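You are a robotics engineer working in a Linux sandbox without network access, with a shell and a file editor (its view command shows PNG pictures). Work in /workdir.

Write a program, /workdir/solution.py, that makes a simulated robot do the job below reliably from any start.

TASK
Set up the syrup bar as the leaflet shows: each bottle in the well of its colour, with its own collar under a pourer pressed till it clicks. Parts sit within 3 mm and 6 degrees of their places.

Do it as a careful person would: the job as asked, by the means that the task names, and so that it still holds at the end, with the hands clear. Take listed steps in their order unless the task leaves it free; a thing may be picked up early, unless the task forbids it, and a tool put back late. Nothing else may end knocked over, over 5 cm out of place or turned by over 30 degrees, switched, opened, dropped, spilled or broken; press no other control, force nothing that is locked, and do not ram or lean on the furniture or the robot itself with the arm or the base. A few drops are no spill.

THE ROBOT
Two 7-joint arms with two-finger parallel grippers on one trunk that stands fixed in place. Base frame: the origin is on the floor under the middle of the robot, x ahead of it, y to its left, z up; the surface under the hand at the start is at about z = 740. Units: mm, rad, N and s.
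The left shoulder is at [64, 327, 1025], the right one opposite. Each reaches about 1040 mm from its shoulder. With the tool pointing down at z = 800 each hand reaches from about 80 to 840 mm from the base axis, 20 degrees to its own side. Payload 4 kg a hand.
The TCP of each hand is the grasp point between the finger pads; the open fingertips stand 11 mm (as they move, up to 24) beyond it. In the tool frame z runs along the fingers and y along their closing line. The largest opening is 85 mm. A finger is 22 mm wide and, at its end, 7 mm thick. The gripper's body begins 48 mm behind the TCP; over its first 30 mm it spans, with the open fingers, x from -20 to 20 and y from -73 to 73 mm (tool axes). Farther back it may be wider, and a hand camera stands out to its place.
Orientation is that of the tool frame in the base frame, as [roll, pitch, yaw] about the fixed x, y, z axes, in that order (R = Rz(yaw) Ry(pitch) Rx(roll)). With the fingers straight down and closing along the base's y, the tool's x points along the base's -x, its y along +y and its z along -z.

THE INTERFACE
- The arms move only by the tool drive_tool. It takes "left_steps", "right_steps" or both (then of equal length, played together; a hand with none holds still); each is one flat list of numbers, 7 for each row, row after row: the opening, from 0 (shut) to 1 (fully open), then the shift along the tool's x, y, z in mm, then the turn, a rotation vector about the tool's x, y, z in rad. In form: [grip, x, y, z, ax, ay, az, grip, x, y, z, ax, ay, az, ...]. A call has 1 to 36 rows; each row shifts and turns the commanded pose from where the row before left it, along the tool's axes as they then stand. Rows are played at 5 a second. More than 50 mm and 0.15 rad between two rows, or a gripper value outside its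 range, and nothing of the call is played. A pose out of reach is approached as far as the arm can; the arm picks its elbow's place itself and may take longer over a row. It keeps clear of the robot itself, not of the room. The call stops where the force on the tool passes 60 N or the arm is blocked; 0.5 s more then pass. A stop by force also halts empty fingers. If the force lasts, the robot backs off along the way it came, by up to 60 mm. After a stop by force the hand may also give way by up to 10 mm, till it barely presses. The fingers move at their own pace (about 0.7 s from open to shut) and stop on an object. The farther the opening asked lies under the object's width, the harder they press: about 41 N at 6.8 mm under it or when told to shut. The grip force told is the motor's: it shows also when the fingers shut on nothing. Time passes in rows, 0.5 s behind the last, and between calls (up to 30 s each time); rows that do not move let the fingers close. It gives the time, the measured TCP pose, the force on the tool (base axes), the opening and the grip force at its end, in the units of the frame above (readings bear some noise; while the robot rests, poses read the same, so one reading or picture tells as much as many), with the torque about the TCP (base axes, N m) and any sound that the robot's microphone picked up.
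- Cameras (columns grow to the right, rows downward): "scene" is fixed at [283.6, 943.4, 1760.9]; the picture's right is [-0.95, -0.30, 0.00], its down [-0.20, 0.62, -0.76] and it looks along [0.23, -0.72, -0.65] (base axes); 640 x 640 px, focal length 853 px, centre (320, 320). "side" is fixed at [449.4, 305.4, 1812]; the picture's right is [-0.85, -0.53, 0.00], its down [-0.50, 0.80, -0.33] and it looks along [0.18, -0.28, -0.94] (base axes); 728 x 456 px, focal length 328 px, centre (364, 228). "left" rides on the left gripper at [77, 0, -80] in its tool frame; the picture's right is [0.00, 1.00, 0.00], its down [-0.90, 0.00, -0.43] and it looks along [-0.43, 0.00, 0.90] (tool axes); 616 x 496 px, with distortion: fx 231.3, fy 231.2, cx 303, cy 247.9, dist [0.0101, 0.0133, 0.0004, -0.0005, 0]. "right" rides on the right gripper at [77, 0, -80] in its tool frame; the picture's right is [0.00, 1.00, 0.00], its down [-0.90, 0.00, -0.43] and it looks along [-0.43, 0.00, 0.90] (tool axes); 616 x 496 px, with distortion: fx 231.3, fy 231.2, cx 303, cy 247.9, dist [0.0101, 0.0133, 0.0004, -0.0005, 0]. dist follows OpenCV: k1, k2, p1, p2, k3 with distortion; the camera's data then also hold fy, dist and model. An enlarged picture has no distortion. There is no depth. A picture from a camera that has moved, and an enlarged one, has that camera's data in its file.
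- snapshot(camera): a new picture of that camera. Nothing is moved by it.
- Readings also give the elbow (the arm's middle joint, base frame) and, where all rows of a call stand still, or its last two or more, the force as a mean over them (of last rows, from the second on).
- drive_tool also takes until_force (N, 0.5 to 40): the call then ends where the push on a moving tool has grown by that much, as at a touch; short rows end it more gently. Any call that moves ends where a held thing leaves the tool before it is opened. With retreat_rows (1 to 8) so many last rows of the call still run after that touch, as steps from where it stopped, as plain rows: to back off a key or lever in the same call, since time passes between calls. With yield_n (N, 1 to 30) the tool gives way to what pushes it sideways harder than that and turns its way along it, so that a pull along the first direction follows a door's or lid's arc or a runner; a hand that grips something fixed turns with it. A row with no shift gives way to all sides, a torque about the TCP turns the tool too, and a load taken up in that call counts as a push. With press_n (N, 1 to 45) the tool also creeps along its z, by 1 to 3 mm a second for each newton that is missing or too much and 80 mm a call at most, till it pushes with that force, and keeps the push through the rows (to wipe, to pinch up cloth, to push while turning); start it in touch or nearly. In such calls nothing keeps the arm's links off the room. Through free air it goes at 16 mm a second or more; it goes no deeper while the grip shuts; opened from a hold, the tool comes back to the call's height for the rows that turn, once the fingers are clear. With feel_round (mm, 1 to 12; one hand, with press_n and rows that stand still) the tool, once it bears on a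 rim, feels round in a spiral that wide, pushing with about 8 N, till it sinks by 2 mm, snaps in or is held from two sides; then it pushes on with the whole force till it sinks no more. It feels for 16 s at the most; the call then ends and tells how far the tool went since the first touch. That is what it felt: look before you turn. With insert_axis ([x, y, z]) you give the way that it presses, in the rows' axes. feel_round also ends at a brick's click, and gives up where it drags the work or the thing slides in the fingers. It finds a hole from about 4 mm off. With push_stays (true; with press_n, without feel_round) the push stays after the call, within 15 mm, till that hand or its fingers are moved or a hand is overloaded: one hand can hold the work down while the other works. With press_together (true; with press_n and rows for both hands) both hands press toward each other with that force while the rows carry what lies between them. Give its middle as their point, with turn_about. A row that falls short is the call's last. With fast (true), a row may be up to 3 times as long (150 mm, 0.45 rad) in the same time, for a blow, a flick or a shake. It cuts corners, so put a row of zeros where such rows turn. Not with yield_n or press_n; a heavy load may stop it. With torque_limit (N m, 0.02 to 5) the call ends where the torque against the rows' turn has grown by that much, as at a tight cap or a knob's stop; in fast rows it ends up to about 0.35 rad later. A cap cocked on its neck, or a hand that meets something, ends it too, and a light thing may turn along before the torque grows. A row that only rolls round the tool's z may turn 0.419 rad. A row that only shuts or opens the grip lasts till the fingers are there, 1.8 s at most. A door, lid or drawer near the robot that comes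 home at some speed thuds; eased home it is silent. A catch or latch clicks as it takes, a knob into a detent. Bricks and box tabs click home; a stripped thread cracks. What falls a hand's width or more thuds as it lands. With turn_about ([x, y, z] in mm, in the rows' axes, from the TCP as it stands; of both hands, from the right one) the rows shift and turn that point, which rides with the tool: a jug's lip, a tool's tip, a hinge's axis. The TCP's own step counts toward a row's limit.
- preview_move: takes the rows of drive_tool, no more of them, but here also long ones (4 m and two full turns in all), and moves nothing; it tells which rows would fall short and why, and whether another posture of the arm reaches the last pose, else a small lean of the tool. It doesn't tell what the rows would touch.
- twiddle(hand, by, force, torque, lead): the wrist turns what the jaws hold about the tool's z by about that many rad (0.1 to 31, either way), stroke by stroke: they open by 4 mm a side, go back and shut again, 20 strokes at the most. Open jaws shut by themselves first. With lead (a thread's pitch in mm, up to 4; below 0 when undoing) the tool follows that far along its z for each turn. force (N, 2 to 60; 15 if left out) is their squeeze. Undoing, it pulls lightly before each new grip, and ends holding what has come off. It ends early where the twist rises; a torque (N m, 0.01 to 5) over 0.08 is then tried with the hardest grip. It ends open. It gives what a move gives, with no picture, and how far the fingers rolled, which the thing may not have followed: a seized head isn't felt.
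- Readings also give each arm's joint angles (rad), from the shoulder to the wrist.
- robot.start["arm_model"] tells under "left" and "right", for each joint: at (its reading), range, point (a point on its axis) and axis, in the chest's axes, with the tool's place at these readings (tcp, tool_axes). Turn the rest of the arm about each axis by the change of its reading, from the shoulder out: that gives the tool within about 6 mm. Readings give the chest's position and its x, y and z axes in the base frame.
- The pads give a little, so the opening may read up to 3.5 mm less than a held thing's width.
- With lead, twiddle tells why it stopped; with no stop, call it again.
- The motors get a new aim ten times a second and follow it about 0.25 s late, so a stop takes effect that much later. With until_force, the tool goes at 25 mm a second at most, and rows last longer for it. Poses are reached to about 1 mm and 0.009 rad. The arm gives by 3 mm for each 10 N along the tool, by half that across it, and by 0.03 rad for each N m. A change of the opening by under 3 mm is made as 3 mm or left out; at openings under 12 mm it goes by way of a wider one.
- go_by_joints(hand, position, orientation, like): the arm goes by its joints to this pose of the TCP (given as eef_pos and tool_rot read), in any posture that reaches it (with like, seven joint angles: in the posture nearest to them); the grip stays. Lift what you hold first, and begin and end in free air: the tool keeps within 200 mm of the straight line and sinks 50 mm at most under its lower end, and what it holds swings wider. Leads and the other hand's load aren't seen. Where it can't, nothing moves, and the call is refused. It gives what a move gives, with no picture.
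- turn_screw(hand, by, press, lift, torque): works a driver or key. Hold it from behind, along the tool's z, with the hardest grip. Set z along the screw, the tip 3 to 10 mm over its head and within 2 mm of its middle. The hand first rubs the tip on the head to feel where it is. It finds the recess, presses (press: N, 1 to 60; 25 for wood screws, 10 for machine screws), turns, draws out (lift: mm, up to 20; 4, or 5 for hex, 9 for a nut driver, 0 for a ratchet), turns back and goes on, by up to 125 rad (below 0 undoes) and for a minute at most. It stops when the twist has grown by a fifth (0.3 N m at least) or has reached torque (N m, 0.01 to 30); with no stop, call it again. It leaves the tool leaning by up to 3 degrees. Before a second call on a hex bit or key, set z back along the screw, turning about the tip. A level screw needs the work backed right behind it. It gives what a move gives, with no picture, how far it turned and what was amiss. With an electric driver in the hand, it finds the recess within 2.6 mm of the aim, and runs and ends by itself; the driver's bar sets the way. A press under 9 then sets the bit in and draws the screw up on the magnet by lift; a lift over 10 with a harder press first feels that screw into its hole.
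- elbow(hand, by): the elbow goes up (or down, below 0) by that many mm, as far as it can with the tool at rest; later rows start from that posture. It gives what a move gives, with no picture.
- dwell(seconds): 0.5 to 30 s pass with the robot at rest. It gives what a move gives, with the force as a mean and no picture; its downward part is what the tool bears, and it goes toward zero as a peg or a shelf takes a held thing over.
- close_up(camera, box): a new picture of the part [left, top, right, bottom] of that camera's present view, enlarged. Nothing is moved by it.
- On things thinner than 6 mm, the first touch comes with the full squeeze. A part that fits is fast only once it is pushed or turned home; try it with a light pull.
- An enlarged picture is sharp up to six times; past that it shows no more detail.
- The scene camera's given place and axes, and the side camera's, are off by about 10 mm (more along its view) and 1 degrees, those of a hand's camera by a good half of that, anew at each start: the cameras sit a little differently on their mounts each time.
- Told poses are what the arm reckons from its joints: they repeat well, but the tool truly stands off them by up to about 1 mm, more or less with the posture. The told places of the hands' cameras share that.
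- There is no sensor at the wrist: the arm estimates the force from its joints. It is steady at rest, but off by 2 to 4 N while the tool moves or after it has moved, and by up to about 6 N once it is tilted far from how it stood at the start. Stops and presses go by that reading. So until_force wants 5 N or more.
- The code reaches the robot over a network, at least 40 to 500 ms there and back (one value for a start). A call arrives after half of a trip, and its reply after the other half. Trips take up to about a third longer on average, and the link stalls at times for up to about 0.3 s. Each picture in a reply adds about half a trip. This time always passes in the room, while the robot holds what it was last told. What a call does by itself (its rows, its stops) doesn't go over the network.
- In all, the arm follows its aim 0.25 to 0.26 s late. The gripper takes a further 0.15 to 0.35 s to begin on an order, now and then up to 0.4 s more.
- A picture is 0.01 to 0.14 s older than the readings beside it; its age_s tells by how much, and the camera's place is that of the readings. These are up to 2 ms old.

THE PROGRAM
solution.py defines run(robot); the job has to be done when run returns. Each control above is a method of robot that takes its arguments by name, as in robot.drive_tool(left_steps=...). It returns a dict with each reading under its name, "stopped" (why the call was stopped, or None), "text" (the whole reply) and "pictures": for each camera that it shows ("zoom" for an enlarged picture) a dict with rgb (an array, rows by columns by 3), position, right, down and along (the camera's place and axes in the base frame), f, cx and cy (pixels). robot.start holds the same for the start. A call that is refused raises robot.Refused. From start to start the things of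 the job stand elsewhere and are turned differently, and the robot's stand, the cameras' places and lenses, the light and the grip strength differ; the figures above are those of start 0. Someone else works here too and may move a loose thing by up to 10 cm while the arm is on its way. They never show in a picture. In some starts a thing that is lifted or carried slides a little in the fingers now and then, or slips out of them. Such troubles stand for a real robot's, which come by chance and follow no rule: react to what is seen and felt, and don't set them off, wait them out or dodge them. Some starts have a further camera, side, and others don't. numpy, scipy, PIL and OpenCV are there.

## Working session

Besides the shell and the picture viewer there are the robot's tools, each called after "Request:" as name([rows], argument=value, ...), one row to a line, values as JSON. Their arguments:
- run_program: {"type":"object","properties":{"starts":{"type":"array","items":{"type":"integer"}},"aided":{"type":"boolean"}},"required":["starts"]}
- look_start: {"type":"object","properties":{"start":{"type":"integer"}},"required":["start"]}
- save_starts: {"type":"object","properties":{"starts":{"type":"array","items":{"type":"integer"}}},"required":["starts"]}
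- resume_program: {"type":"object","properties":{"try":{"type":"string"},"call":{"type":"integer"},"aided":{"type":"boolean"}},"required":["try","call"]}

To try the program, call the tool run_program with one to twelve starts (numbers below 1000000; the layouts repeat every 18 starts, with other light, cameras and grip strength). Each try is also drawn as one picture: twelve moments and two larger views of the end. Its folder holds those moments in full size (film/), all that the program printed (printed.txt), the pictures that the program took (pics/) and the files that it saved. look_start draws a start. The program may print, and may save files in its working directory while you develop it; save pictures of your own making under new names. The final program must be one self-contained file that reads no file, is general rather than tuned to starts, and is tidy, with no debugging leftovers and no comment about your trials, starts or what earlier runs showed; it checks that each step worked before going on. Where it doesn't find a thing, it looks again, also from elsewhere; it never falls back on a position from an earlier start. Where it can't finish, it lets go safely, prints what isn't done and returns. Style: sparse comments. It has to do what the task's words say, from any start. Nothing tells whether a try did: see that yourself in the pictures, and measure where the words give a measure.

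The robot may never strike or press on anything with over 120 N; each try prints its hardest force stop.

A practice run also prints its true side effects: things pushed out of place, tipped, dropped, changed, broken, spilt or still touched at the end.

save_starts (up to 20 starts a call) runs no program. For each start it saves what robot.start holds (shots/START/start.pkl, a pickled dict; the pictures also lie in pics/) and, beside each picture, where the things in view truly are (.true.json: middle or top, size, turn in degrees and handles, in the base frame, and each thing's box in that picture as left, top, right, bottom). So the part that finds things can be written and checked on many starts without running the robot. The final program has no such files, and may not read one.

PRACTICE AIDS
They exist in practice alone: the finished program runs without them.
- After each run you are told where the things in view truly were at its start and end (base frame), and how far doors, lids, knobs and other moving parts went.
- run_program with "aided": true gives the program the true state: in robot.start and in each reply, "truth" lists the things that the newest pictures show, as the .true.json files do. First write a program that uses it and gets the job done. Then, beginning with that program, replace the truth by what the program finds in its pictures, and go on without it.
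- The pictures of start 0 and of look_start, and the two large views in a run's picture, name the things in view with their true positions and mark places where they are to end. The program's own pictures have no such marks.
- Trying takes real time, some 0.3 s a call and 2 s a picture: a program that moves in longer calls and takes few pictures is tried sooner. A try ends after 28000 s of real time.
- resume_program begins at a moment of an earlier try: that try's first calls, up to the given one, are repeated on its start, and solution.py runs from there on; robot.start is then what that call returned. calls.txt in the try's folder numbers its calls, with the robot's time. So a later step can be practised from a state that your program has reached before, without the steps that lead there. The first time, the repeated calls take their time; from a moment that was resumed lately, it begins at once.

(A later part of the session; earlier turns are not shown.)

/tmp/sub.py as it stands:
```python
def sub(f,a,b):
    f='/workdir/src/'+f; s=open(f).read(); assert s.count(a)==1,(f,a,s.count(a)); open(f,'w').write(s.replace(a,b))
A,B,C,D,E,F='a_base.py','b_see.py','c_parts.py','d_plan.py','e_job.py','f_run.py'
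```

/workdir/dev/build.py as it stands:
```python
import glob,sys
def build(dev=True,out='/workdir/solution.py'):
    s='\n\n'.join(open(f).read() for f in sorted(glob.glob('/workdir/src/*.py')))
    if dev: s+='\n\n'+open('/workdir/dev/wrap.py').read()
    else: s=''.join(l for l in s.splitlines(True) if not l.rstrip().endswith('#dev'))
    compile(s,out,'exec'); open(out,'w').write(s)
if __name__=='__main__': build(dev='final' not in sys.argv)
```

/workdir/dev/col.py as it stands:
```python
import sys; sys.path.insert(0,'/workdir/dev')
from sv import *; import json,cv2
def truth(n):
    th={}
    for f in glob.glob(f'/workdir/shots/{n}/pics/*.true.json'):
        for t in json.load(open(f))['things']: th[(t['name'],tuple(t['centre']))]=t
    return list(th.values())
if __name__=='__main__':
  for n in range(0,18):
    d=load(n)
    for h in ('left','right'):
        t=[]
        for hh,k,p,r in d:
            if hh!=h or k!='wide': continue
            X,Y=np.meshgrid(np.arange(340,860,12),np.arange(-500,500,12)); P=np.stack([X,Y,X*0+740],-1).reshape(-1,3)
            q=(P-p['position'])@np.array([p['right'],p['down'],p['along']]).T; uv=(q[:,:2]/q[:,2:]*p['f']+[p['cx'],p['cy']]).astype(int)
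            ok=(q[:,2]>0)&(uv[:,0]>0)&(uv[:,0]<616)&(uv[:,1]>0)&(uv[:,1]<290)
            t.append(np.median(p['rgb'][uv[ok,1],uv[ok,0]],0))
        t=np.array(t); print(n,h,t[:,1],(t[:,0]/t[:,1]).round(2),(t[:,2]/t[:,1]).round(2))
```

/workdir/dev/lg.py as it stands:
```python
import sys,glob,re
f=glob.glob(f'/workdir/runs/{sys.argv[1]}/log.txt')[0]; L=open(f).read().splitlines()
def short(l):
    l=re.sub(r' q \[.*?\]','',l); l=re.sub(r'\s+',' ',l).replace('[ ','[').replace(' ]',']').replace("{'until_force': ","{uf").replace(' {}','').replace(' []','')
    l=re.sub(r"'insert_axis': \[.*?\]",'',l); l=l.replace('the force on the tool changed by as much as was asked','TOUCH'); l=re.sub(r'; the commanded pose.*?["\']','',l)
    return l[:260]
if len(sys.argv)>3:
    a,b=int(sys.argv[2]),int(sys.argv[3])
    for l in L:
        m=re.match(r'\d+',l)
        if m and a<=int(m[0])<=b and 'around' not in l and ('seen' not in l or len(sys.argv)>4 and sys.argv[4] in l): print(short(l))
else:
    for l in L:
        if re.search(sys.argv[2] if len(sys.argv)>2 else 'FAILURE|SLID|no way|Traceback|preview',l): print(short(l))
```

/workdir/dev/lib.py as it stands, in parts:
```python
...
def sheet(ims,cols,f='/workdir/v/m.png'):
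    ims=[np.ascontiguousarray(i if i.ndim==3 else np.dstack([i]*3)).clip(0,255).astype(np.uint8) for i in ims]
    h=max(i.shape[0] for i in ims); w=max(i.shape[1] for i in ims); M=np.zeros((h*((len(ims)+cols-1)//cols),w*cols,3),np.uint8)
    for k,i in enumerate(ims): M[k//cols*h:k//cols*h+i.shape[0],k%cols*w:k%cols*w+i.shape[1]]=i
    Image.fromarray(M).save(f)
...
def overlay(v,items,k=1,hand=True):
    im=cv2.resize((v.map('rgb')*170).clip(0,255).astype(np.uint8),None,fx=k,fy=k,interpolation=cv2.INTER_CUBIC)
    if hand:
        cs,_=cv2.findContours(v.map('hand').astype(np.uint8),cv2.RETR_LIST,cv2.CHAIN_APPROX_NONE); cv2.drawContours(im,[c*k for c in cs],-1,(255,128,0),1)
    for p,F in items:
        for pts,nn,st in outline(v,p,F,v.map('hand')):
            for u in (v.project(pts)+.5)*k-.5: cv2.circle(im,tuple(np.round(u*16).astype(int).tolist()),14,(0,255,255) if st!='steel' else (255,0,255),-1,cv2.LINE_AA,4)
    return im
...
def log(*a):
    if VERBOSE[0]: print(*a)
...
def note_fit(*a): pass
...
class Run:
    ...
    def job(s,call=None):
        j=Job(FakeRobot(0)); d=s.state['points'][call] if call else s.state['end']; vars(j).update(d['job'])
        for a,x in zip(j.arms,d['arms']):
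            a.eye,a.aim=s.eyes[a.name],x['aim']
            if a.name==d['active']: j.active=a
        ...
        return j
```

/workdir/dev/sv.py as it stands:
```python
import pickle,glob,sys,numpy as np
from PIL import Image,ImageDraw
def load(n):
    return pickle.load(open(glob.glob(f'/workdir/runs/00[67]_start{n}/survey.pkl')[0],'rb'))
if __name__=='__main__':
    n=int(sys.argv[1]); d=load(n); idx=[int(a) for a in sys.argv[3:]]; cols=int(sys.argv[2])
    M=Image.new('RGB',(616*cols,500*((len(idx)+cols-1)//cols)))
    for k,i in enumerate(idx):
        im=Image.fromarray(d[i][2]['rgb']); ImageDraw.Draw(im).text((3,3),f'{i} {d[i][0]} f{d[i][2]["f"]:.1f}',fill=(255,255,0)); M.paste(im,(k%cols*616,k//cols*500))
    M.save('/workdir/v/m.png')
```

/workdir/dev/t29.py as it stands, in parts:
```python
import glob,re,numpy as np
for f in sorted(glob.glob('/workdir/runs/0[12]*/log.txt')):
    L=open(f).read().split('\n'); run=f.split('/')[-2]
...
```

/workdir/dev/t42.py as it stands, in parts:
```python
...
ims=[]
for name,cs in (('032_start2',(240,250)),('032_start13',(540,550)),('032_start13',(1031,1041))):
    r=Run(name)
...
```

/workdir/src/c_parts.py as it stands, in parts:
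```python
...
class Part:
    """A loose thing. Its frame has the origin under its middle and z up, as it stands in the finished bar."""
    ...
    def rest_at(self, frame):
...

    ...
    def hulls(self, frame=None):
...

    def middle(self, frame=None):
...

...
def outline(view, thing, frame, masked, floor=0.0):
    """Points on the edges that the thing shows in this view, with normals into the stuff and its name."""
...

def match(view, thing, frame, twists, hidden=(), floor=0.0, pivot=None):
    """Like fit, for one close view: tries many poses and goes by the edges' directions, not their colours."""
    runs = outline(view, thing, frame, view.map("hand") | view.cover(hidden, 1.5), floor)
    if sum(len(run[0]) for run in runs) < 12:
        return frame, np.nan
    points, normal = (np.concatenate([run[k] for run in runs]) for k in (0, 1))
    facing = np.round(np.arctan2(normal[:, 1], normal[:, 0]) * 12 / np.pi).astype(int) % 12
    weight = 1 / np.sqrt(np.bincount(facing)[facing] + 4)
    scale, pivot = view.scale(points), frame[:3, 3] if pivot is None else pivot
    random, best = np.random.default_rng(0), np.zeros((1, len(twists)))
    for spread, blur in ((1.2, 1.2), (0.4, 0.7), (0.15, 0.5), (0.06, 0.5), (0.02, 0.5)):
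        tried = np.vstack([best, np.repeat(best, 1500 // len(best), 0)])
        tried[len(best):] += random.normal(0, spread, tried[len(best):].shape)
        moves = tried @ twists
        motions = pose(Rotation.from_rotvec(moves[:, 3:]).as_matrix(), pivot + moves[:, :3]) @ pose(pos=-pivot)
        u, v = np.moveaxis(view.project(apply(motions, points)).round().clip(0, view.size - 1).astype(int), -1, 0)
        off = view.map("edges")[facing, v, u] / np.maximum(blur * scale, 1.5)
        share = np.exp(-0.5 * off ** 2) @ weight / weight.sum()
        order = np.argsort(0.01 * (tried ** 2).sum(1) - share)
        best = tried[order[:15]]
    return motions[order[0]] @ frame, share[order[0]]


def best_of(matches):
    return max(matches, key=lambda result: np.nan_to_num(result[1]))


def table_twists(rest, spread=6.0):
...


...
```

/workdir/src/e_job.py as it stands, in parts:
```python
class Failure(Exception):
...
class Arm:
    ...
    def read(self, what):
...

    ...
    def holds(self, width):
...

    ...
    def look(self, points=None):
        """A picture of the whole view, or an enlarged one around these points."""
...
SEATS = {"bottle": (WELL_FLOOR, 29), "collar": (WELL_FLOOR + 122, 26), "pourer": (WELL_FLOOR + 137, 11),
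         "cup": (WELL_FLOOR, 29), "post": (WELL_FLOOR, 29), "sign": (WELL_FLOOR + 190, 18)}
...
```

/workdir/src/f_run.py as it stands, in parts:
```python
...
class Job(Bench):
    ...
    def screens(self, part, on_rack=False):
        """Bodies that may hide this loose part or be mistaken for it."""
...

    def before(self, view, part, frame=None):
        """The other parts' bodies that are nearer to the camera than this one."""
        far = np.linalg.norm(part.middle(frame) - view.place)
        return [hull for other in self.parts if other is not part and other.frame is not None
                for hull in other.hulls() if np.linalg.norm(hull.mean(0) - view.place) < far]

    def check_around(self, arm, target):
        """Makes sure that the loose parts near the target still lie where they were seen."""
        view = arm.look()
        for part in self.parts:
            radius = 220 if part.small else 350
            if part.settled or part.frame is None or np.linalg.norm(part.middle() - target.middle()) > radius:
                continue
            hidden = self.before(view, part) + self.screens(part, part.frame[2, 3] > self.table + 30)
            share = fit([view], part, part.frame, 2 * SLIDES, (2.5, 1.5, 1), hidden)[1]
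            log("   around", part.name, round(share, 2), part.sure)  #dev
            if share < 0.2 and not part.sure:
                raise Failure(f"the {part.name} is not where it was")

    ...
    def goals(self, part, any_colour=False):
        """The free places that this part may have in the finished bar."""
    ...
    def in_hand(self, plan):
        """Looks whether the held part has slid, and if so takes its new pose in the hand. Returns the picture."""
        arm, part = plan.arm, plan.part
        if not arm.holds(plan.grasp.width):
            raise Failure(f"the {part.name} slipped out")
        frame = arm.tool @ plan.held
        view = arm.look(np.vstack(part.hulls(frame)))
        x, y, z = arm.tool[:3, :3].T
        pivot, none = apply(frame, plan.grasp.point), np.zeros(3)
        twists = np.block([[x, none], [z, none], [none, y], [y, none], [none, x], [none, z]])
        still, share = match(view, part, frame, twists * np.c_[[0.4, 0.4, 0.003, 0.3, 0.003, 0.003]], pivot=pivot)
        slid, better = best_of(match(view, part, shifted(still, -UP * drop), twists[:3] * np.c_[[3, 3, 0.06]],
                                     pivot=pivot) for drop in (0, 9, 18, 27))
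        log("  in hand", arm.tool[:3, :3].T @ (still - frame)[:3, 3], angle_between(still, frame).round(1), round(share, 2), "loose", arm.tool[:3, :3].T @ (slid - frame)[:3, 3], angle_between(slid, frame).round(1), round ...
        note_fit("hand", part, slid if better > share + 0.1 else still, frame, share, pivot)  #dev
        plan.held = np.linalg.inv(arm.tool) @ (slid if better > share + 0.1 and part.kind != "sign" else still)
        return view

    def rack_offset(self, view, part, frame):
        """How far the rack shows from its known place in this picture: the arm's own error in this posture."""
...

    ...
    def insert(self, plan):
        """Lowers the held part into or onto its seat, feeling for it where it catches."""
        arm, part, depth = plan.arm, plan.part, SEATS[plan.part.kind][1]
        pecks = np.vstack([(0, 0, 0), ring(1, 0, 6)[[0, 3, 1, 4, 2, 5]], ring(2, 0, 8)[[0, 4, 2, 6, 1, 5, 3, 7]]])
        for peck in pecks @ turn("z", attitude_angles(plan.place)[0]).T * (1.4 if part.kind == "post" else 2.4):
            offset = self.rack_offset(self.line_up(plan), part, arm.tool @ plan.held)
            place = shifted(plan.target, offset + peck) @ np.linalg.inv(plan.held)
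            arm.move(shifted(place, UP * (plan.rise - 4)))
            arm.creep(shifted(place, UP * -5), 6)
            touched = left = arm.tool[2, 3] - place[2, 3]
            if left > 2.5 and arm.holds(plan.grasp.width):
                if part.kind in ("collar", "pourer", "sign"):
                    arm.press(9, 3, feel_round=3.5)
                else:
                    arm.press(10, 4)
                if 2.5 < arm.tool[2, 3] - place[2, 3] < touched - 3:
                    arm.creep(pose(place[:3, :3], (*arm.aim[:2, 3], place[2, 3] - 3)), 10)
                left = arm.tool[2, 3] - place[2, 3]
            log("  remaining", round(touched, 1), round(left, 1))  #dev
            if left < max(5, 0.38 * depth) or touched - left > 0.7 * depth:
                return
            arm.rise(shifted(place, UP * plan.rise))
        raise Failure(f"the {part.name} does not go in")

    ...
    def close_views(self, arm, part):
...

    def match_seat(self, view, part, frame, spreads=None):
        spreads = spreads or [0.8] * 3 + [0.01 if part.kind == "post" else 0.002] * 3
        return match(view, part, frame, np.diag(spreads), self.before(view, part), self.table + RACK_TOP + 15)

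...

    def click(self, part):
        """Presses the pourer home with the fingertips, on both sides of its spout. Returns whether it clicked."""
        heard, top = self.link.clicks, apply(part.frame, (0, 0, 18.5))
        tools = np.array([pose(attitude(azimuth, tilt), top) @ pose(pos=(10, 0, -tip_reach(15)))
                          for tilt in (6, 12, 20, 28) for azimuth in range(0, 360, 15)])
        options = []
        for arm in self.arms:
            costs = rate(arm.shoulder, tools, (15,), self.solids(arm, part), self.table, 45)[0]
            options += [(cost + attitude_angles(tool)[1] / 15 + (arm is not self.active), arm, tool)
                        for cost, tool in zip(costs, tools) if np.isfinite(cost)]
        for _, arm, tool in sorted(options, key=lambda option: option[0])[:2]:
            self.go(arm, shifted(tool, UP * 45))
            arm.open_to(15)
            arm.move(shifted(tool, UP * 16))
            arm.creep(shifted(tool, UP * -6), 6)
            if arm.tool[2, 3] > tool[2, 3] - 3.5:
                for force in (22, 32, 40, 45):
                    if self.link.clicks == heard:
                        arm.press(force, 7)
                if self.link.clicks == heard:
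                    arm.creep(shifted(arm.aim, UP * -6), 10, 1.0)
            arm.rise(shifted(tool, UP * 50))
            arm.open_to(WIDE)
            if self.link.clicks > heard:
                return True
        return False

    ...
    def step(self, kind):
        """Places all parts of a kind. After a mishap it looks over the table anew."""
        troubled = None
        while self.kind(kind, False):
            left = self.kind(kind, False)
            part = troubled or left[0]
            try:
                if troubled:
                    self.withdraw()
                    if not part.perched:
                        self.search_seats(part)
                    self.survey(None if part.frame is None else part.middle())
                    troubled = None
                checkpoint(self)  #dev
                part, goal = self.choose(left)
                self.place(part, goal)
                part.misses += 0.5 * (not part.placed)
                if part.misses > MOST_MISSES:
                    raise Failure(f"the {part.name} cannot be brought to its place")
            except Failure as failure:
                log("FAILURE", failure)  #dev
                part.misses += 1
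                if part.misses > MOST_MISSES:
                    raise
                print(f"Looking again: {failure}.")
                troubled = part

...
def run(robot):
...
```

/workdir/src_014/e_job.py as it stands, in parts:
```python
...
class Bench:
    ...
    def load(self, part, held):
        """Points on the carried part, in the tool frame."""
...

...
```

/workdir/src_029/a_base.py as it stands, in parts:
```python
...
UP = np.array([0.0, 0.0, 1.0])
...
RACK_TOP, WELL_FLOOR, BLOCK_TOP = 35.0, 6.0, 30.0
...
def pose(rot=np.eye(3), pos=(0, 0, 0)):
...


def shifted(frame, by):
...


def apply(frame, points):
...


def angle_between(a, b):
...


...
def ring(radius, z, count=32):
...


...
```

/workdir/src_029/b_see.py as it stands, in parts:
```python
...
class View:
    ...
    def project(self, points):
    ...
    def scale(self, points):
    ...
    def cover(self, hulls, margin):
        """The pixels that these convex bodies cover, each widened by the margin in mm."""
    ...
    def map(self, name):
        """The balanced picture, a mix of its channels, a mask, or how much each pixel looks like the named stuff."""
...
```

View /workdir/v/m.png

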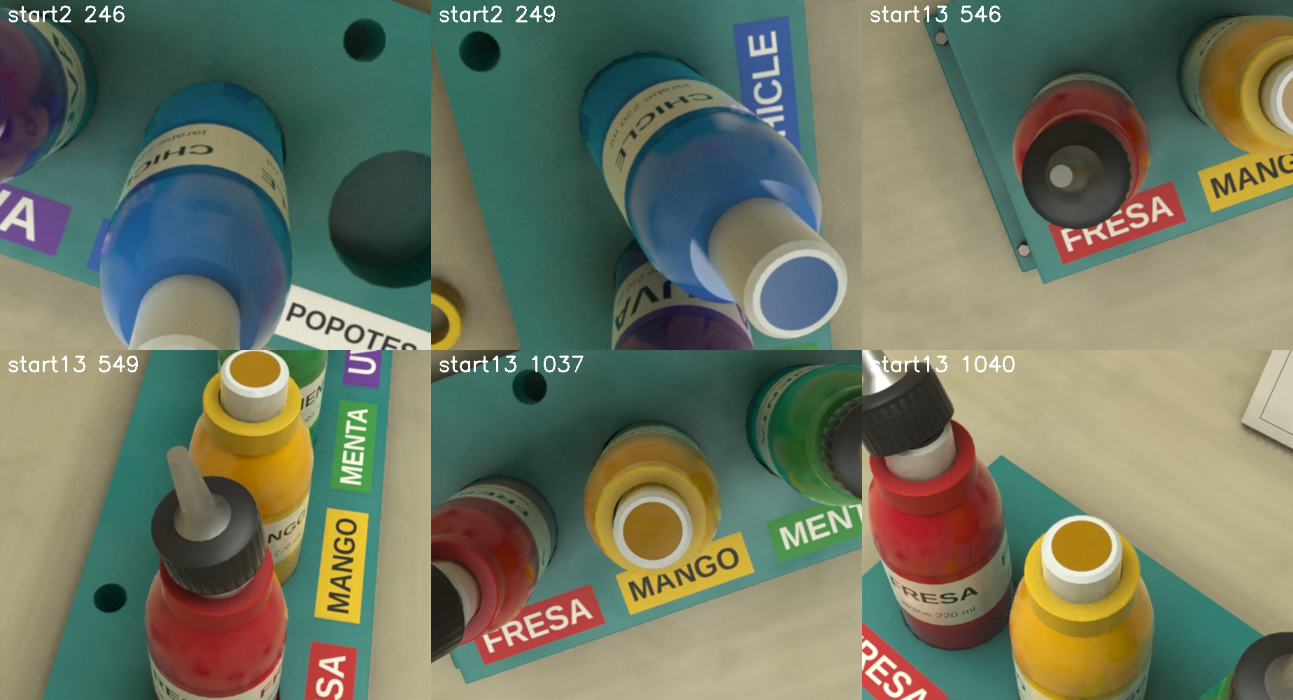

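```bash
cd /workdir/src; grep -n "match(\|before(" *.py | cut -c1-170; python3 - <<'EOF'
exec(open('/tmp/sub.py').read())
s=open('/workdir/src/c_parts.py').read()
a=s.index('def match(view'); b=s.index('def best_of')
new='''def in_front(view, hulls, point):
    far = np.linalg.norm(point - view.place)
    return [hull for hull in hulls if np.linalg.norm(hull.mean(0) - view.place) < far]


def edge_share(view, points, normal, motions, blur):
    """For each of the motions, the share of these outline points that it brings onto edges facing their way."""
    facing = np.round(np.arctan2(normal[:, 1], normal[:, 0]) * 12 / np.pi).astype(int) % 12
    weight = 1 / np.sqrt(np.bincount(facing)[facing] + 4)
    u, v = np.moveaxis(view.project(apply(motions, points)).round().clip(0, view.size - 1).astype(int), -1, 0)
    off = view.map("edges")[facing, v, u] / np.maximum(blur * view.scale(points), 1.5)
    return np.exp(-0.5 * off ** 2) @ weight / weight.sum()


def match(views, part, frame, twists, others=(), floor=0.0, pivot=None):
    """Like fit, for close views: tries many poses and goes by the edges' directions. Tells the worst view's share."""
    shown = []
    for view in views:
        masked = view.map("hand") | view.cover(in_front(view, others, part.middle(frame)), 1.5)
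        runs = outline(view, part, frame, masked, floor)
        if sum(len(run[0]) for run in runs) >= 12:
            shown.append([view] + [np.concatenate([run[k] for run in runs]) for k in (0, 1)])
    if not shown:
        return frame, np.nan
    pivot = frame[:3, 3] if pivot is None else pivot
    random, best = np.random.default_rng(0), np.zeros((1, len(twists)))
    for spread, blur in ((1.2, 1.2), (0.4, 0.7), (0.15, 0.5), (0.06, 0.5), (0.02, 0.5)):
        tried = np.vstack([best, np.repeat(best, 1500 // len(best), 0)])
        tried[len(best):] += random.normal(0, spread, tried[len(best):].shape)
        moves = tried @ twists
        motions = pose(Rotation.from_rotvec(moves[:, 3:]).as_matrix(), pivot + moves[:, :3]) @ pose(pos=-pivot)
        shares = np.array([edge_share(*run, motions, blur) for run in shown])
        order = np.argsort(0.01 * (tried ** 2).sum(1) - shares.mean(0))
        best = tried[order[:15]]
    return motions[order[0]] @ frame, shares[:, order[0]].min()


'''
open('/workdir/src/c_parts.py','w').write(s[:a]+new+s[b:])
sub(F,'''    def before(self, view, part, frame=None):
        """The other parts' bodies that are nearer to the camera than this one."""
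        far = np.linalg.norm(part.middle(frame) - view.place)
        return [hull for other in self.parts if other is not part and other.frame is not None
                for hull in other.hulls() if np.linalg.norm(hull.mean(0) - view.place) < far]
''','''    def others(self, part):
        return [hull for other in self.parts if other is not part and other.frame is not None for hull in other.hulls()]
''')
sub(F,'''            hidden = self.before(view, part) + self.screens(part, part.frame[2, 3] > self.table + 30)
''','''            hidden = in_front(view, self.others(part), part.middle())
            hidden += self.screens(part, part.frame[2, 3] > self.table + 30)
''')
sub(F,'''        hidden = self.before(view, part)
        matches = [match(view, part, guess, table_twists(part.rest_at(guess), 2.5), hidden, floor) for guess in guesses]
''','''        matches = [match([view], part, guess, table_twists(part.rest_at(guess), 2.5), self.others(part), floor)
                   for guess in guesses]
''')
sub(F,"match(view, part, frame, twists * np.c_","match([view], part, frame, twists * np.c_")
sub(F,"best_of(match(view, part, shifted(still","best_of(match([view], part, shifted(still")
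s=open('/workdir/src/f_run.py').read()
a=s.index('    def match_seat'); b=s.index('    def click(')
new='''    def match_seat(self, views, part, frame, shift=0.8, lean=0.002):
        twists = np.diag([shift] * 3 + [0.01 if part.kind == "post" else lean] * 2 + [0.002])
        return match(views, part, frame, twists, self.others(part), self.table + RACK_TOP + 15)

    def search_seats(self, part):
        """Looks whether the lost part sits in a seat nearby, upright or cocked. If so, it is to be taken from there."""
        lost, depth = part.frame, SEATS[part.kind][1]
        cocked = pose(Rotation.from_rotvec(ring(0.18, 0, 7)).as_matrix(), UP * depth) @ pose(pos=-0.4 * depth * UP)
        for seat in self.goals(part, any_colour=True):
            if lost is None or np.linalg.norm((seat - lost)[:2, 3]) < 60:
                part.frame = seat
                views = list(self.close_views(self.arms[int(seat[1, 3] < 0)], part))
                guesses = [self.match_seat(views, part, guess, 2.5, 0.06)[0] for guess in seat @ cocked]
                part.frame, share = best_of(self.match_seat(views, part, guess, lean=0.01) for guess in [seat] + guesses)
                log("seat", part.name, seat[:3, 3], (part.frame - seat)[:3, 3], angle_between(part.frame, seat).round(1), round(share, 2))  #dev
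                note_fit("seat", part, part.frame, seat, share)  #dev
                if share > 0.65 and len(views) == 2:
                    part.perched = True
                    return
        part.frame = lost

    def seated(self, arm, part):
        """Looks whether the part sits at its goal, from other sides too if there is doubt."""
        from_here = [] if part.kind == "sign" else [arm.look(np.vstack(part.hulls()))]
        for view in chain(from_here, self.close_views(arm, part)):
            frame, share = self.match_seat([view], part, part.frame)
            log("confirm", part.name, (frame - part.frame)[:3, 3], angle_between(frame, part.frame).round(1), round(share, 2))  #dev
            note_fit("confirm", part, frame, part.frame, share)  #dev
            if share > 0.6:
                if part.kind == "post":
                    part.frame = shifted(frame, -self.rack_offset(view, part, frame))
                return True
        return False

'''
open('/workdir/src/f_run.py','w').write(s[:a]+new+s[b:])
sub(F,'''                    if not part.perched:
                        self.search_seats(part)
''','''                    for other in left:
                        if other.frame is None or other is part and not part.perched:
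                            self.search_seats(other)
''')
sub(F,'''            if left > 2.5 and arm.holds(plan.grasp.width):
''','''            if touched > depth + 7:
                raise Failure(f"something is in the {part.name}'s way")
            if left > 2.5 and arm.holds(plan.grasp.width):
''')
EOF
cd ../dev; python3 build.py; cat > t43.py <<'EOF'
from lib import *
import re
ims=[]
for name in sys.argv[1:]:
    r=Run(name); pts=sorted(r.state['points']); seen=0
    for l in open(r.dir+'/log.txt'):
        m=re.match(r'(\d+) seat (\w+ )?(\w+) \[(.*?)\] (.*)',l)
        if not m: continue
        c=int(m[1]); k=r.calls.index(c); views=[r.view(x) for x in r.calls[k-1:k+1]]
        j=r.job(max(p for p in pts if p<=c)); part=Part(m[3],m[2] and m[2].strip()); seat=pose(pos=np.array(m[4].split(),float)); part.frame=seat
        for p in j.parts:
            if p.name==part.name and not p.placed: p.frame=None
        depth=SEATS[part.kind][1]; t0=time.time()
        cocked = pose(Rotation.from_rotvec(ring(0.18, 0, 7)).as_matrix(), UP * depth) @ pose(pos=-0.4 * depth * UP)
        guesses = [j.match_seat(views, part, g, 2.5, 0.06)[0] for g in seat @ cocked]
        f, share = best_of(j.match_seat(views, part, g, lean=0.01) for g in [seat] + guesses)
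        print(name,c,part.name,seat[1,3],m[5],'->',(f-seat)[:3,3].round(1),angle_between(f,seat).round(1),round(share,2),round(time.time()-t0,1),flush=True)
        if (name,c) in (('032_start2',249),('032_start13',549),('032_start13',1102)): ims+=[cv2.resize(overlay(v,[(part,f)]),None,fx=.7,fy=.7) for v in views]
        seen+=1
        if seen>=11: break
if ims: sheet(ims,3)
EOF
export OMP_NUM_THREADS=1; (python3 t43.py 032_start2 032_start13 > /tmp/s1.txt 2>&1 & python3 t43.py 032_start7 030_start12 031_start12 > /tmp/s2.txt 2>&1; wait); cat /tmp/s1.txt /tmp/s2.txt; grep -h remaining ../runs/02[1-6]*/log.txt | awk '{print $3}' | sort -n | tail -8 | tr '\n' ' '
```

```text
c_parts.py:257:def match(view, thing, frame, twists, hidden=(), floor=0.0, pivot=None):
f_run.py:178:    def before(self, view, part, frame=None):
f_run.py:191:            hidden = self.before(view, part) + self.screens(part, part.frame[2, 3] > self.table + 30)
f_run.py:202:        hidden = self.before(view, part)
f_run.py:203:        matches = [match(view, part, guess, table_twists(part.rest_at(guess), 2.5), hidden, floor) for guess in guesses]
f_run.py:341:        still, share = match(view, part, frame, twists * np.c_[[0.4, 0.4, 0.003, 0.3, 0.003, 0.003]], pivot=pivot)
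f_run.py:342:        slid, better = best_of(match(view, part, shifted(still, -UP * drop), twists[:3] * np.c_[[3, 3, 0.06]],
f_run.py:426:        return match(view, part, frame, np.diag(spreads), self.before(view, part), self.table + RACK_TOP + 15)
032_start2 70 yellow bottle 57.8 [0.86, 0.83] -> [ 0.1 -0.3 -0.2] 0.3 0.81 4.1
032_start2 182 purple bottle -86.2 [0.86, 0.89] -> [0.3 0.1 0.2] 0.3 0.85 3.2
032_start2 249 blue bottle -158.2 [0.27, 0.16] -> [ 1.9  1.6 20.3] 13.3 0.9 3.0
032_start2 347 blue bottle -158.2 [0.28, 0.15] -> [ 2.   1.3 19. ] 13.4 0.86 2.7
032_start2 353 blue bottle -230.2 [0.18, 0.03] -> [ 1.9 -0.1 16.8] 12.4 0.1 2.7
032_start2 405 blue bottle -158.2 [0.25, 0.15] -> [ 2.1  1.  18.7] 13.3 0.84 2.9
032_start2 411 blue bottle -230.2 [0.19, 0.03] -> [ 1.7 -2.5 16. ] 10.8 0.13 2.9
032_start2 459 blue bottle -158.2 [0.28, 0.16] -> [ 2.   1.2 18.4] 13.4 0.83 2.9
032_start2 465 blue bottle -230.2 [0.16, 0.03] -> [ 1.4 -1.9 15.6] 10.4 0.12 3.1
032_start2 510 blue bottle -158.2 [0.27, 0.15] -> [ 2.2  1.  18.6] 13.4 0.84 3.0
032_start2 516 blue bottle -230.2 [0.18, 0.03] -> [-0.6 -2.8 18. ] 11.2 0.09 2.7
032_start13 68 blue bottle -158.4 [0.84, 0.91] -> [0.1 0.  0.9] 0.3 0.85 2.6
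032_start13 199 green bottle -14.4 [0.86, 0.87] -> [0.2 0.1 0. ] 0.2 0.84 2.5
032_start13 393 blue collar -158.4 [0.92, 0.91] -> [-0.1  0.7 -0.5] 0.3 0.91 1.5
032_start13 549 pourer 129.6 [0.54, 0.33] -> [ 0.7 -0.1  4.6] 11.3 0.73 1.2
032_start13 1040 pourer 57.6 [0.46, 0.13] -> [-0.  -4.2  4.7] 12.8 0.16 1.2
032_start13 1102 pourer 129.6 [0.33, 0.32] -> [1.  4.5 3.9] 13.4 0.38 1.2
032_start13 1205 pourer 129.6 [0.32, 0.37] -> [1.5 4.5 6.4] 9.9 0.42 1.1
032_start13 1290 pourer 129.6 [0.3, 0.39] -> [2.1 4.3 6.7] 10.3 0.41 1.2
032_start13 1296 pourer 57.6 [0.48, 0.17] -> [-0.8 -4.3  6.8] 8.8 0.15 1.2
032_start13 1344 pourer 129.6 [0.3, 0.38] -> [1.3 4.3 6.3] 10.2 0.41 1.1
032_start13 1350 pourer 57.6 [0.46, 0.14] -> [ 0.2 -3.8  5.8] 9.2 0.14 1.2
032_start7 151 yellow bottle 57.8 [0.86, 0.81] -> [ 0.2 -0.1  0.3] 0.2 0.75 4.2
032_start7 261 red collar 129.8 [0.92, 0.88] -> [ 0.   0.2 -0.5] 0.2 0.88 1.7
032_start7 471 pourer 129.8 [0.89, 0.86] -> [-0.1  0.6 -0. ] 0.2 0.86 1.3
032_start7 780 cup -230.2 [0.98, 0.95] -> [-0.2  0.1 -0.3] 0.3 0.93 2.1
030_start12 468 pourer 57.9 [0.64, 0.16] -> [ 1.7 -0.4 -0.6] 0.2 0.14 1.7
030_start12 474 pourer -14.1 [0.58, 0.25] -> [-5.2  2.7  3.8] 9.0 0.38 1.6
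030_start12 482 pourer -86.1 [0.5, 0.12] -> [ 2.2 -0.2  6.3] 13.0 0.25 1.3
030_start12 488 pourer -158.1 [0.53, 0.11] -> [2.9 2.4 8.6] 12.0 0.22 1.3
030_start12 594 pourer 57.9 [0.51, 0.16] -> [1.4 0.3 0.1] 0.2 0.16 1.2
030_start12 600 pourer -14.1 [0.57, 0.23] -> [-5.9  2.3  3.2] 7.9 0.32 1.4
030_start12 608 pourer -86.1 [0.52, 0.14] -> [2.1 0.3 6.6] 13.0 0.25 1.3
030_start12 718 pourer 57.9 [0.68, 0.17] -> [-0.4 -3.9  4.1] 9.4 0.16 1.2
030_start12 724 pourer -14.1 [0.59, 0.26] -> [-4.7 -1.5  3.6] 13.9 0.3 1.4
030_start12 732 pourer -86.1 [0.51, 0.12] -> [ 2.7 -0.4  7.9] 12.9 0.24 1.4
030_start12 844 pourer -14.1 [0.4, 0.21] -> [-5.5  1.6  3.9] 7.6 0.36 1.4
031_start12 761 cup -230.1 [0.13, 0.01] -> [-1.5 -1.9 17.8] 12.4 0.12 2.4
031_start12 821 cup -230.1 [0.14, 0.01] -> [-0.9 -2.  18.2] 12.2 0.13 2.4
031_start12 866 cup -230.1 [0.13, 0.01] -> [-0.8 -1.9 18. ] 12.2 0.13 2.2
031_start12 960 cup -230.1 [0.14, 0.02] -> [-0.3 -2.  17.8] 11.8 0.12 2.3
031_start12 1008 cup -230.1 [0.14, 0.01] -> [-0.3 -2.2 17.8] 11.9 0.13 1.8
031_start12 1099 cup -230.1 [0.14, 0.01] -> [-1.7 -2.  17.6] 12.9 0.13 1.8
031_start12 1151 cup -230.1 [0.14, 0.01] -> [-1.2 -1.6 17.7] 12.3 0.13 1.9
031_start12 1199 cup -230.1 [0.13, 0.01] -> [-1.2 -2.  17.6] 12.4 0.13 2.0
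24.7 24.8 29.1 29.4 38.9 39.2 39.4 39.6 
```

View /workdir/v/m.png

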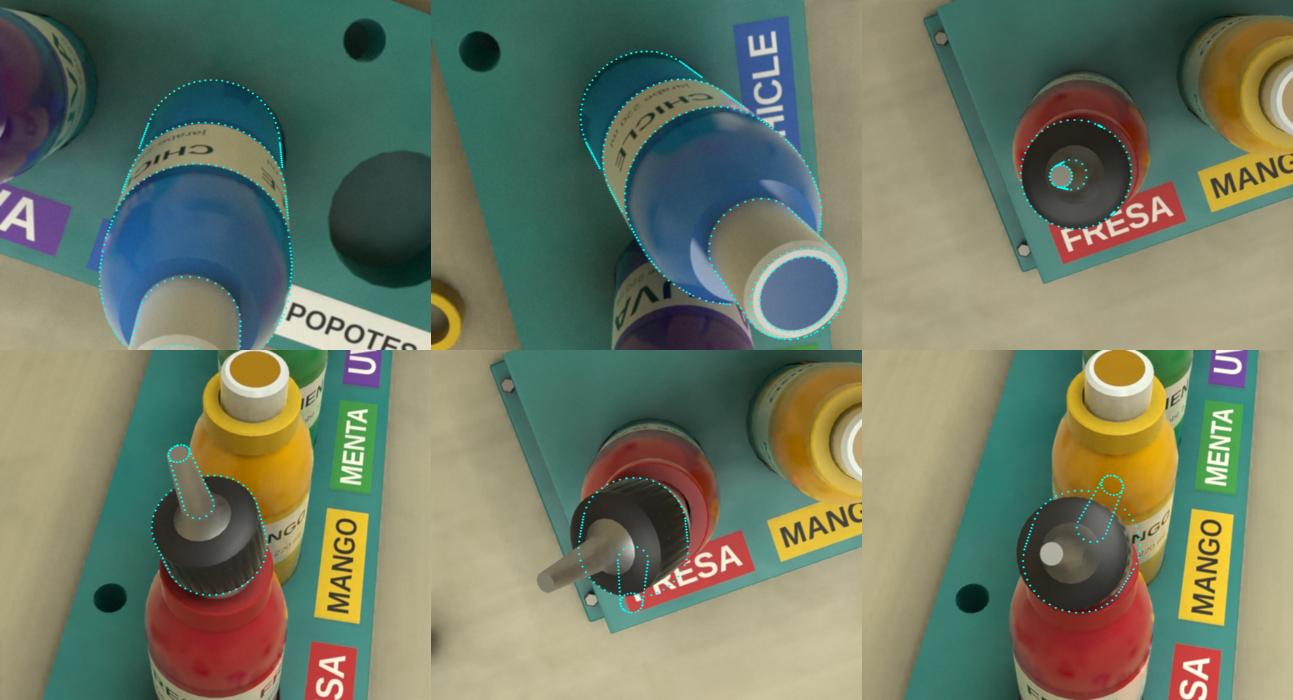

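```bash
cd /workdir/dev; export OMP_NUM_THREADS=1; grep -H remaining ../runs/02[1-6]*/log.txt | awk '$3>20' | sed 's/.*runs\///' | head -20; python3 - <<'EOF'
exec(open('/tmp/sub.py').read())
sub(F,'''        cocked = pose(Rotation.from_rotvec(ring(0.18, 0, 7)).as_matrix(), UP * depth) @ pose(pos=-0.4 * depth * UP)
''','''        leans = Rotation.from_rotvec(np.vstack([ring(0.18, 0, 7), ring(0.48, 0, 12)])).as_matrix()
        cocked = pose(leans, UP * depth) @ pose(pos=-0.3 * depth * UP)
''')
s=open('t43.py').read()
s=s.replace("cocked = pose(Rotation.from_rotvec(ring(0.18, 0, 7)).as_matrix(), UP * depth) @ pose(pos=-0.4 * depth * UP)","cocked = pose(Rotation.from_rotvec(np.vstack([ring(0.18, 0, 7), ring(0.48, 0, 12)])).as_matrix(), UP * depth) @ pose(pos=-0.3 * depth * UP)")
open('t43.py','w').write(s)
EOF
(python3 t43.py 032_start13 > /tmp/s1.txt 2>&1 & python3 t43.py 032_start7 030_start12 > /tmp/s2.txt 2>&1; wait); cat /tmp/s1.txt /tmp/s2.txt | cut -d' ' -f1-4,7-
```

```text
021_start22/log.txt:357   remaining 24.0 -2.4
021_start31/log.txt:206   remaining 24.6 -1.6
021_start31/log.txt:474   remaining 29.4 -0.2
021_start34/log.txt:809   remaining 21.0 20.9
021_start34/log.txt:815   remaining 21.1 21.1
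021_start34/log.txt:821   remaining 20.8 20.7
021_start34/log.txt:827   remaining 20.9 20.8
021_start34/log.txt:833   remaining 20.7 20.9
021_start34/log.txt:839   remaining 20.7 20.7
021_start34/log.txt:845   remaining 20.5 20.4
021_start34/log.txt:851   remaining 20.5 20.5
021_start34/log.txt:857   remaining 20.7 20.7
021_start34/log.txt:881   remaining 39.6 39.6
021_start34/log.txt:888   remaining 39.4 39.4
021_start34/log.txt:895   remaining 39.2 39.2
021_start34/log.txt:902   remaining 38.9 38.9
022_start25/log.txt:246   remaining 23.0 -2.3
022_start27/log.txt:243   remaining 24.3 0.8
023_start32/log.txt:470   remaining 29.1 -0.2
023_start39/log.txt:160   remaining 22.9 -1.6
032_start13 68 blue bottle 0.91] -> [0.1 0.  0.9] 0.3 0.85 8.1
032_start13 199 green bottle 0.87] -> [0.2 0.1 0. ] 0.2 0.84 8.3
032_start13 393 blue collar 0.91] -> [-0.1  0.7 -0.5] 0.3 0.91 6.6
032_start13 549 pourer 129.6 -> [ 0.8 -0.2  4.7] 11.2 0.73 5.3
032_start13 1040 pourer 57.6 -> [1.9 2.4 9.7] 26.1 0.28 4.9
032_start13 1102 pourer 129.6 -> [-0.4  1.3  5.8] 33.1 0.83 4.9
032_start13 1205 pourer 129.6 -> [-0.6  0.9  5.6] 34.2 0.82 4.6
032_start13 1290 pourer 129.6 -> [-0.5  0.9  6.5] 34.2 0.8 4.3
032_start13 1296 pourer 57.6 -> [ 2.1  2.4 10.4] 26.5 0.25 3.8
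032_start13 1344 pourer 129.6 -> [-0.7  1.   5.9] 34.1 0.81 4.2
032_start13 1350 pourer 57.6 -> [1.7 1.1 9.8] 27.2 0.25 3.7
032_start7 151 yellow bottle 0.81] -> [ 0.2 -0.1  0.3] 0.2 0.75 8.3
032_start7 261 red collar 0.88] -> [ 0.   0.2 -0.5] 0.2 0.88 6.4
032_start7 471 pourer 129.8 -> [-0.1  0.6 -0. ] 0.2 0.86 4.1
032_start7 780 cup -230.2 -> [-0.2  0.1 -0.3] 0.3 0.93 6.9
030_start12 468 pourer 57.9 -> [-1.8  0.5  6. ] 31.7 0.38 4.9
030_start12 474 pourer -14.1 -> [-2.4  2.8  7. ] 30.9 0.41 5.2
030_start12 482 pourer -86.1 -> [-0.8  1.5  7.9] 25.7 0.26 4.7
030_start12 488 pourer -158.1 -> [0.6 0.1 8.6] 32.1 0.22 4.2
030_start12 594 pourer 57.9 -> [-3.  -3.7  3.7] 28.2 0.39 3.8
030_start12 600 pourer -14.1 -> [-2.   2.4  5.5] 31.2 0.39 3.8
030_start12 608 pourer -86.1 -> [-0.6  4.   8. ] 26.7 0.27 4.1
030_start12 718 pourer 57.9 -> [5.4 1.  7.5] 32.3 0.34 3.4
030_start12 724 pourer -14.1 -> [-2.6  2.7  7.1] 30.6 0.4 3.9
030_start12 732 pourer -86.1 -> [-1.1  1.7  8.3] 26.4 0.25 3.9
030_start12 844 pourer -14.1 -> [-2.4  2.5  6.4] 30.6 0.44 4.4
```

```bash
cd /workdir/dev; python3 - <<'EOF'
exec(open('/tmp/sub.py').read())
sub(F,"if share > 0.65 and len(views) == 2:","if share > 0.6 and len(views) == 2:")
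EOF
echo "032_start2 295" > resume.txt; echo '{"collar":0.3,"pourer":0.5,"post":0.7,"sign":1,"last":2}' > inject.txt; python3 build.py; python3 -c "
import pickle; print(sorted(pickle.load(open('/workdir/runs/032_start2/state.pkl','rb'))['points']))"
```

```text
[46, 116, 138, 158, 225, 295, 316, 337, 395, 449, 500, 554, 608, 662, 713, 767, 821]
```

Request:
resume_program(try="032_start2", call=295, aided=true)

```text
start 2: the program ran to its end; ended at 3393 s after 1586 calls; force stops 0; side effects: none; picture: runs/033_start2/film.png
truly, at the start (base frame, mm): red syrup bottle middle [766.0, 213.0, 814.0], turned 96.0 degrees; red collar middle [828.0, 121.0, 746.0], turned -92.0 degrees; yellow syrup bottle middle [553.0, -4.0, 814.0], turned 59.0 degrees; yellow collar middle [802.0, -68.0, 746.0], turned 177.0 degrees; green syrup bottle middle [660.0, 406.0, 814.0], turned -41.0 degrees; green collar middle [702.0, 319.0, 746.0], turned -56.0 degrees; purple syrup bottle middle [902.0, 254.0, 814.0], turned 22.0 degrees; purple collar middle [505.0, 180.0, 746.0], turned 30.0 degrees; blue syrup bottle middle [548.0, 292.0, 814.0], turned -106.0 degrees; blue collar middle [400.0, -201.0, 746.0], turned 83.0 degrees; white straw cup middle [418.0, -457.0, 800.0], turned 7.0 degrees; sign post middle [633.0, -462.0, 844.0], turned -79.0 degrees; sign post middle [698.0, -449.0, 844.0], turned -79.0 degrees; pink sign middle [782.0, -336.0, 765.0], turned 16.0 degrees; black pourer middle [487.0, -158.0, 756.0], turned 25.0 degrees; black pourer middle [402.0, -30.0, 756.0], turned -43.0 degrees
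truly, at the end (base frame, mm): red syrup bottle middle [680.0, 129.0, 820.0], turned 96.0 degrees; red collar middle [680.0, 129.0, 874.0], turned -87.0 degrees; yellow syrup bottle middle [680.0, 58.0, 820.0], turned 74.0 degrees; yellow collar middle [680.0, 58.0, 874.0], turned -147.0 degrees; green syrup bottle middle [680.0, -15.0, 820.0], turned -66.0 degrees; green collar middle [680.0, -14.0, 874.0], turned -71.0 degrees; purple syrup bottle middle [681.0, -85.0, 820.0], turned 23.0 degrees; purple collar middle [681.0, -85.0, 874.0], turned 6.0 degrees; blue syrup bottle middle [680.0, -158.0, 820.0], turned -106.0 degrees; blue collar middle [680.0, -157.0, 874.0], turned 47.0 degrees; white straw cup middle [679.0, -230.0, 806.0], turned -33.0 degrees; sign post middle [740.0, -192.0, 850.0], turned 46.0 degrees; sign post middle [736.0, 94.0, 850.0], turned -55.0 degrees; pink sign middle [725.0, -88.0, 801.0], turned 88.0 degrees; black pourer middle [680.0, 129.0, 906.0], turned 155.0 degrees; black pourer middle [680.0, 58.0, 906.0], turned 168.0 degrees
Looking again: the blue bottle is not in sight.
TEST DROP purple collar
Looking again: the purple collar slipped out.
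TEST DROP green collar
Looking again: the green collar slipped out.
TEST DROP pourer
Looking again: the pourer slipped out.
TEST DROP pourer
Looking again: the pourer slipped out.
TEST DROP post
Looking again: the post slipped out.
Looking again: something is in the post's way.
Looking again: something is in the post's way.
TEST DROP sign
Looking again: the sign slipped out.
Looking again: there is no way to place the sign.
Looking again: there is no way to place the sign.
Looking again: there is no way to place the sign.
Looking again: there is no way to place the sign.
Looking again: there is no way to place the sign.
Looking again: there is no way to place the sign.
Looking again: there is no way to place the sign.
Looking again: there is no way to place the sign.
Looking again: there is no way to place the sign.
Stopped: there is no way to place the sign.
Not done: sign.
calls 1881 clock 3392.7 real 2321 surveys 22
```

```bash
cd /workdir/dev; export OMP_NUM_THREADS=1; python3 lg.py 033_start2 "INJECT|seat |FAILURE|plan post|confirm post|inspect post|seen post|plan sign" | cut -c1-190 | awk '/plan post/{p=1} p' | head -50
```

```text
1017 plan post right 0.15 direct pick [632. -460.8 930.4] [-12. 10. -0.] 32.0 place [734.7 -194.5 936.4] [12. 10. -0.] 26.0
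1023 inspect post [-0.4 -0.7 0.] 0.0 0.92 colour 1 at [633.1 -461.8 739.9]
1029 INJECT post 14 16 [736.7 -193.3 808.6]
1031 FAILURE the post slipped out
1039 seat post [736.1 -194.2 745.9] [2.9 3.4 21.8] 26.6 0.27
1085 seen post [(1.24, 697.8, -449.1, 1), (0.16, 748.1, -192.4, 0), (0.12, 232.0, -579.6, 0), (0.06, 632.2, -461.1, 1)]
1085 seen post on rack [(0.47, 754.0, -195.1, 0), (0.45, 563.9, -202.8, 0)]
1085 plan post right 0.45 direct pick [696.3 -448.8 930.4] [-12. 10. -0.] 32.0 place [734.7 -194.5 936.4] [12. 10. -0.] 26.0
1093 inspect post [-0.2 -0.3 0.] 0.0 0.81 colour 1 at [697.6 -449.4 739.9]
1110 FAILURE something is in the post's way
1155 seen post [(0.91, 698.0, -448.7, 1), (0.02, 634.0, -464.8, 1)]
1155 seen post on rack [(0.49, 753.7, -195.7, 0), (0.47, 563.8, -203.6, 0)]
1155 plan post right 0.45 direct pick [696.5 -448.4 930.4] [-12. 10. -0.] 32.0 place [734.7 -194.5 936.4] [12. 10. -0.] 26.0
1163 inspect post [-0.3 -0.3 0.] 0.0 0.83 colour 1 at [697.7 -449.1 739.9]
1180 FAILURE something is in the post's way
1228 seen post [(1.01, 697.6, -450.7, 1), (0.02, 633.1, -462.5, 1)]
1228 seen post on rack [(0.48, 753.5, -193.3, 0), (0.45, 563.6, -200.9, 0), (0.32, 525.3, -202.7, 0)]
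1228 plan post left 0.67 direct pick [558.9 -197.5 798.8] [-178. -55. 12.] 32.0 place [722.2 -184. 940.6] [-36. 35. -0.] 26.0
1235 inspect post [2. 0.1 0.] 0.1 0.94 colour 1 at [755.6 -193.2 781.9]
1253 confirm post [0. -0.3 0.] 0.3 0.99
1253 plan post right 0.9 direct pick [692.7 -451.7 931.2] [12. 28. -0.] 32.0 place [731.4 91.8 937.2] [24. 28. -0.] 26.0
1261 plan post right 0.91 direct pick [692.7 -451.7 931.2] [12. 28. -0.] 32.0 place [731.9 90.9 937.2] [36. 28. -0.] 26.0
1267 inspect post [-0.4 0.1 0.] 0.0 0.86 colour 1 at [697.1 -450.6 739.9]
1281 confirm post [0.2 0.2 0.1] 0.1 0.96
1281 plan sign right 3.61 direct pick [775.8 -337.8 790.9] [16. 35. -0.] 26.0 place [735.4 -56.8 986.9] [90. 35. -0.] 20.0
1293 INJECT sign 14 16 [729.9 -50.4 983.]
1295 FAILURE the sign slipped out
1305 seat sign [735.4 -49.8 935.9] [-1.5 -2.9 12.2] 30.6 0.2
1355 FAILURE there is no way to place the sign
1369 seat sign [735.4 -49.8 935.9] [-1.6 -2.7 12.] 29.8 0.19
1415 FAILURE there is no way to place the sign
1425 seat sign [735.4 -49.8 935.9] [-2.7 0.2 11.2] 32.7 0.23
1472 FAILURE there is no way to place the sign
1482 seat sign [735.4 -49.8 935.9] [-2.7 -0.5 11.4] 32.6 0.23
1528 FAILURE there is no way to place the sign
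1538 seat sign [735.4 -49.8 935.9] [-2.7 -0.3 10.7] 32.9 0.22
1588 FAILURE there is no way to place the sign
1598 seat sign [735.4 -49.8 935.9] [-2.7 -0.2 10.6] 32.9 0.23
1648 FAILURE there is no way to place the sign
1658 seat sign [735.4 -49.8 935.9] [-2.6 0. 11.] 32.8 0.22
1701 FAILURE there is no way to place the sign
1711 seat sign [735.4 -49.8 935.9] [-1.3 -3.1 11.2] 29.0 0.21
1757 FAILURE there is no way to place the sign
1767 seat sign [735.4 -49.8 935.9] [-2.4 -3.6 13.3] 29.8 0.16
1817 FAILURE there is no way to place the sign
1827 seat sign [735.4 -49.8 935.9] [-2.9 -0.7 11.2] 32.4 0.17
1877 FAILURE there is no way to place the sign
```

```bash
cd /workdir/dev; export OMP_NUM_THREADS=1; cat > t42.py <<'EOF'
from lib import *
r=Run('033_start2'); ims=[]
for f in r.state['fits']:
    if f[4] in('seat','confirm') and f[1] in('post','sign'):
        k=r.calls.index(f[0])
        for c in (r.calls[k-1:k+1] if f[4]=='seat' else [f[0]]):
            v=r.view(c); im=overlay(v,[(Part(f[1]),f[3])]); cv2.putText(im,f'{c} {f[4]} {f[6]:.2f}',(10,30),0,1,(255,255,255),2); ims.append(cv2.resize(im,None,fx=.7,fy=.7))
sheet(ims[:9],3)
EOF
python3 t42.py
```

```text
(no output)
```

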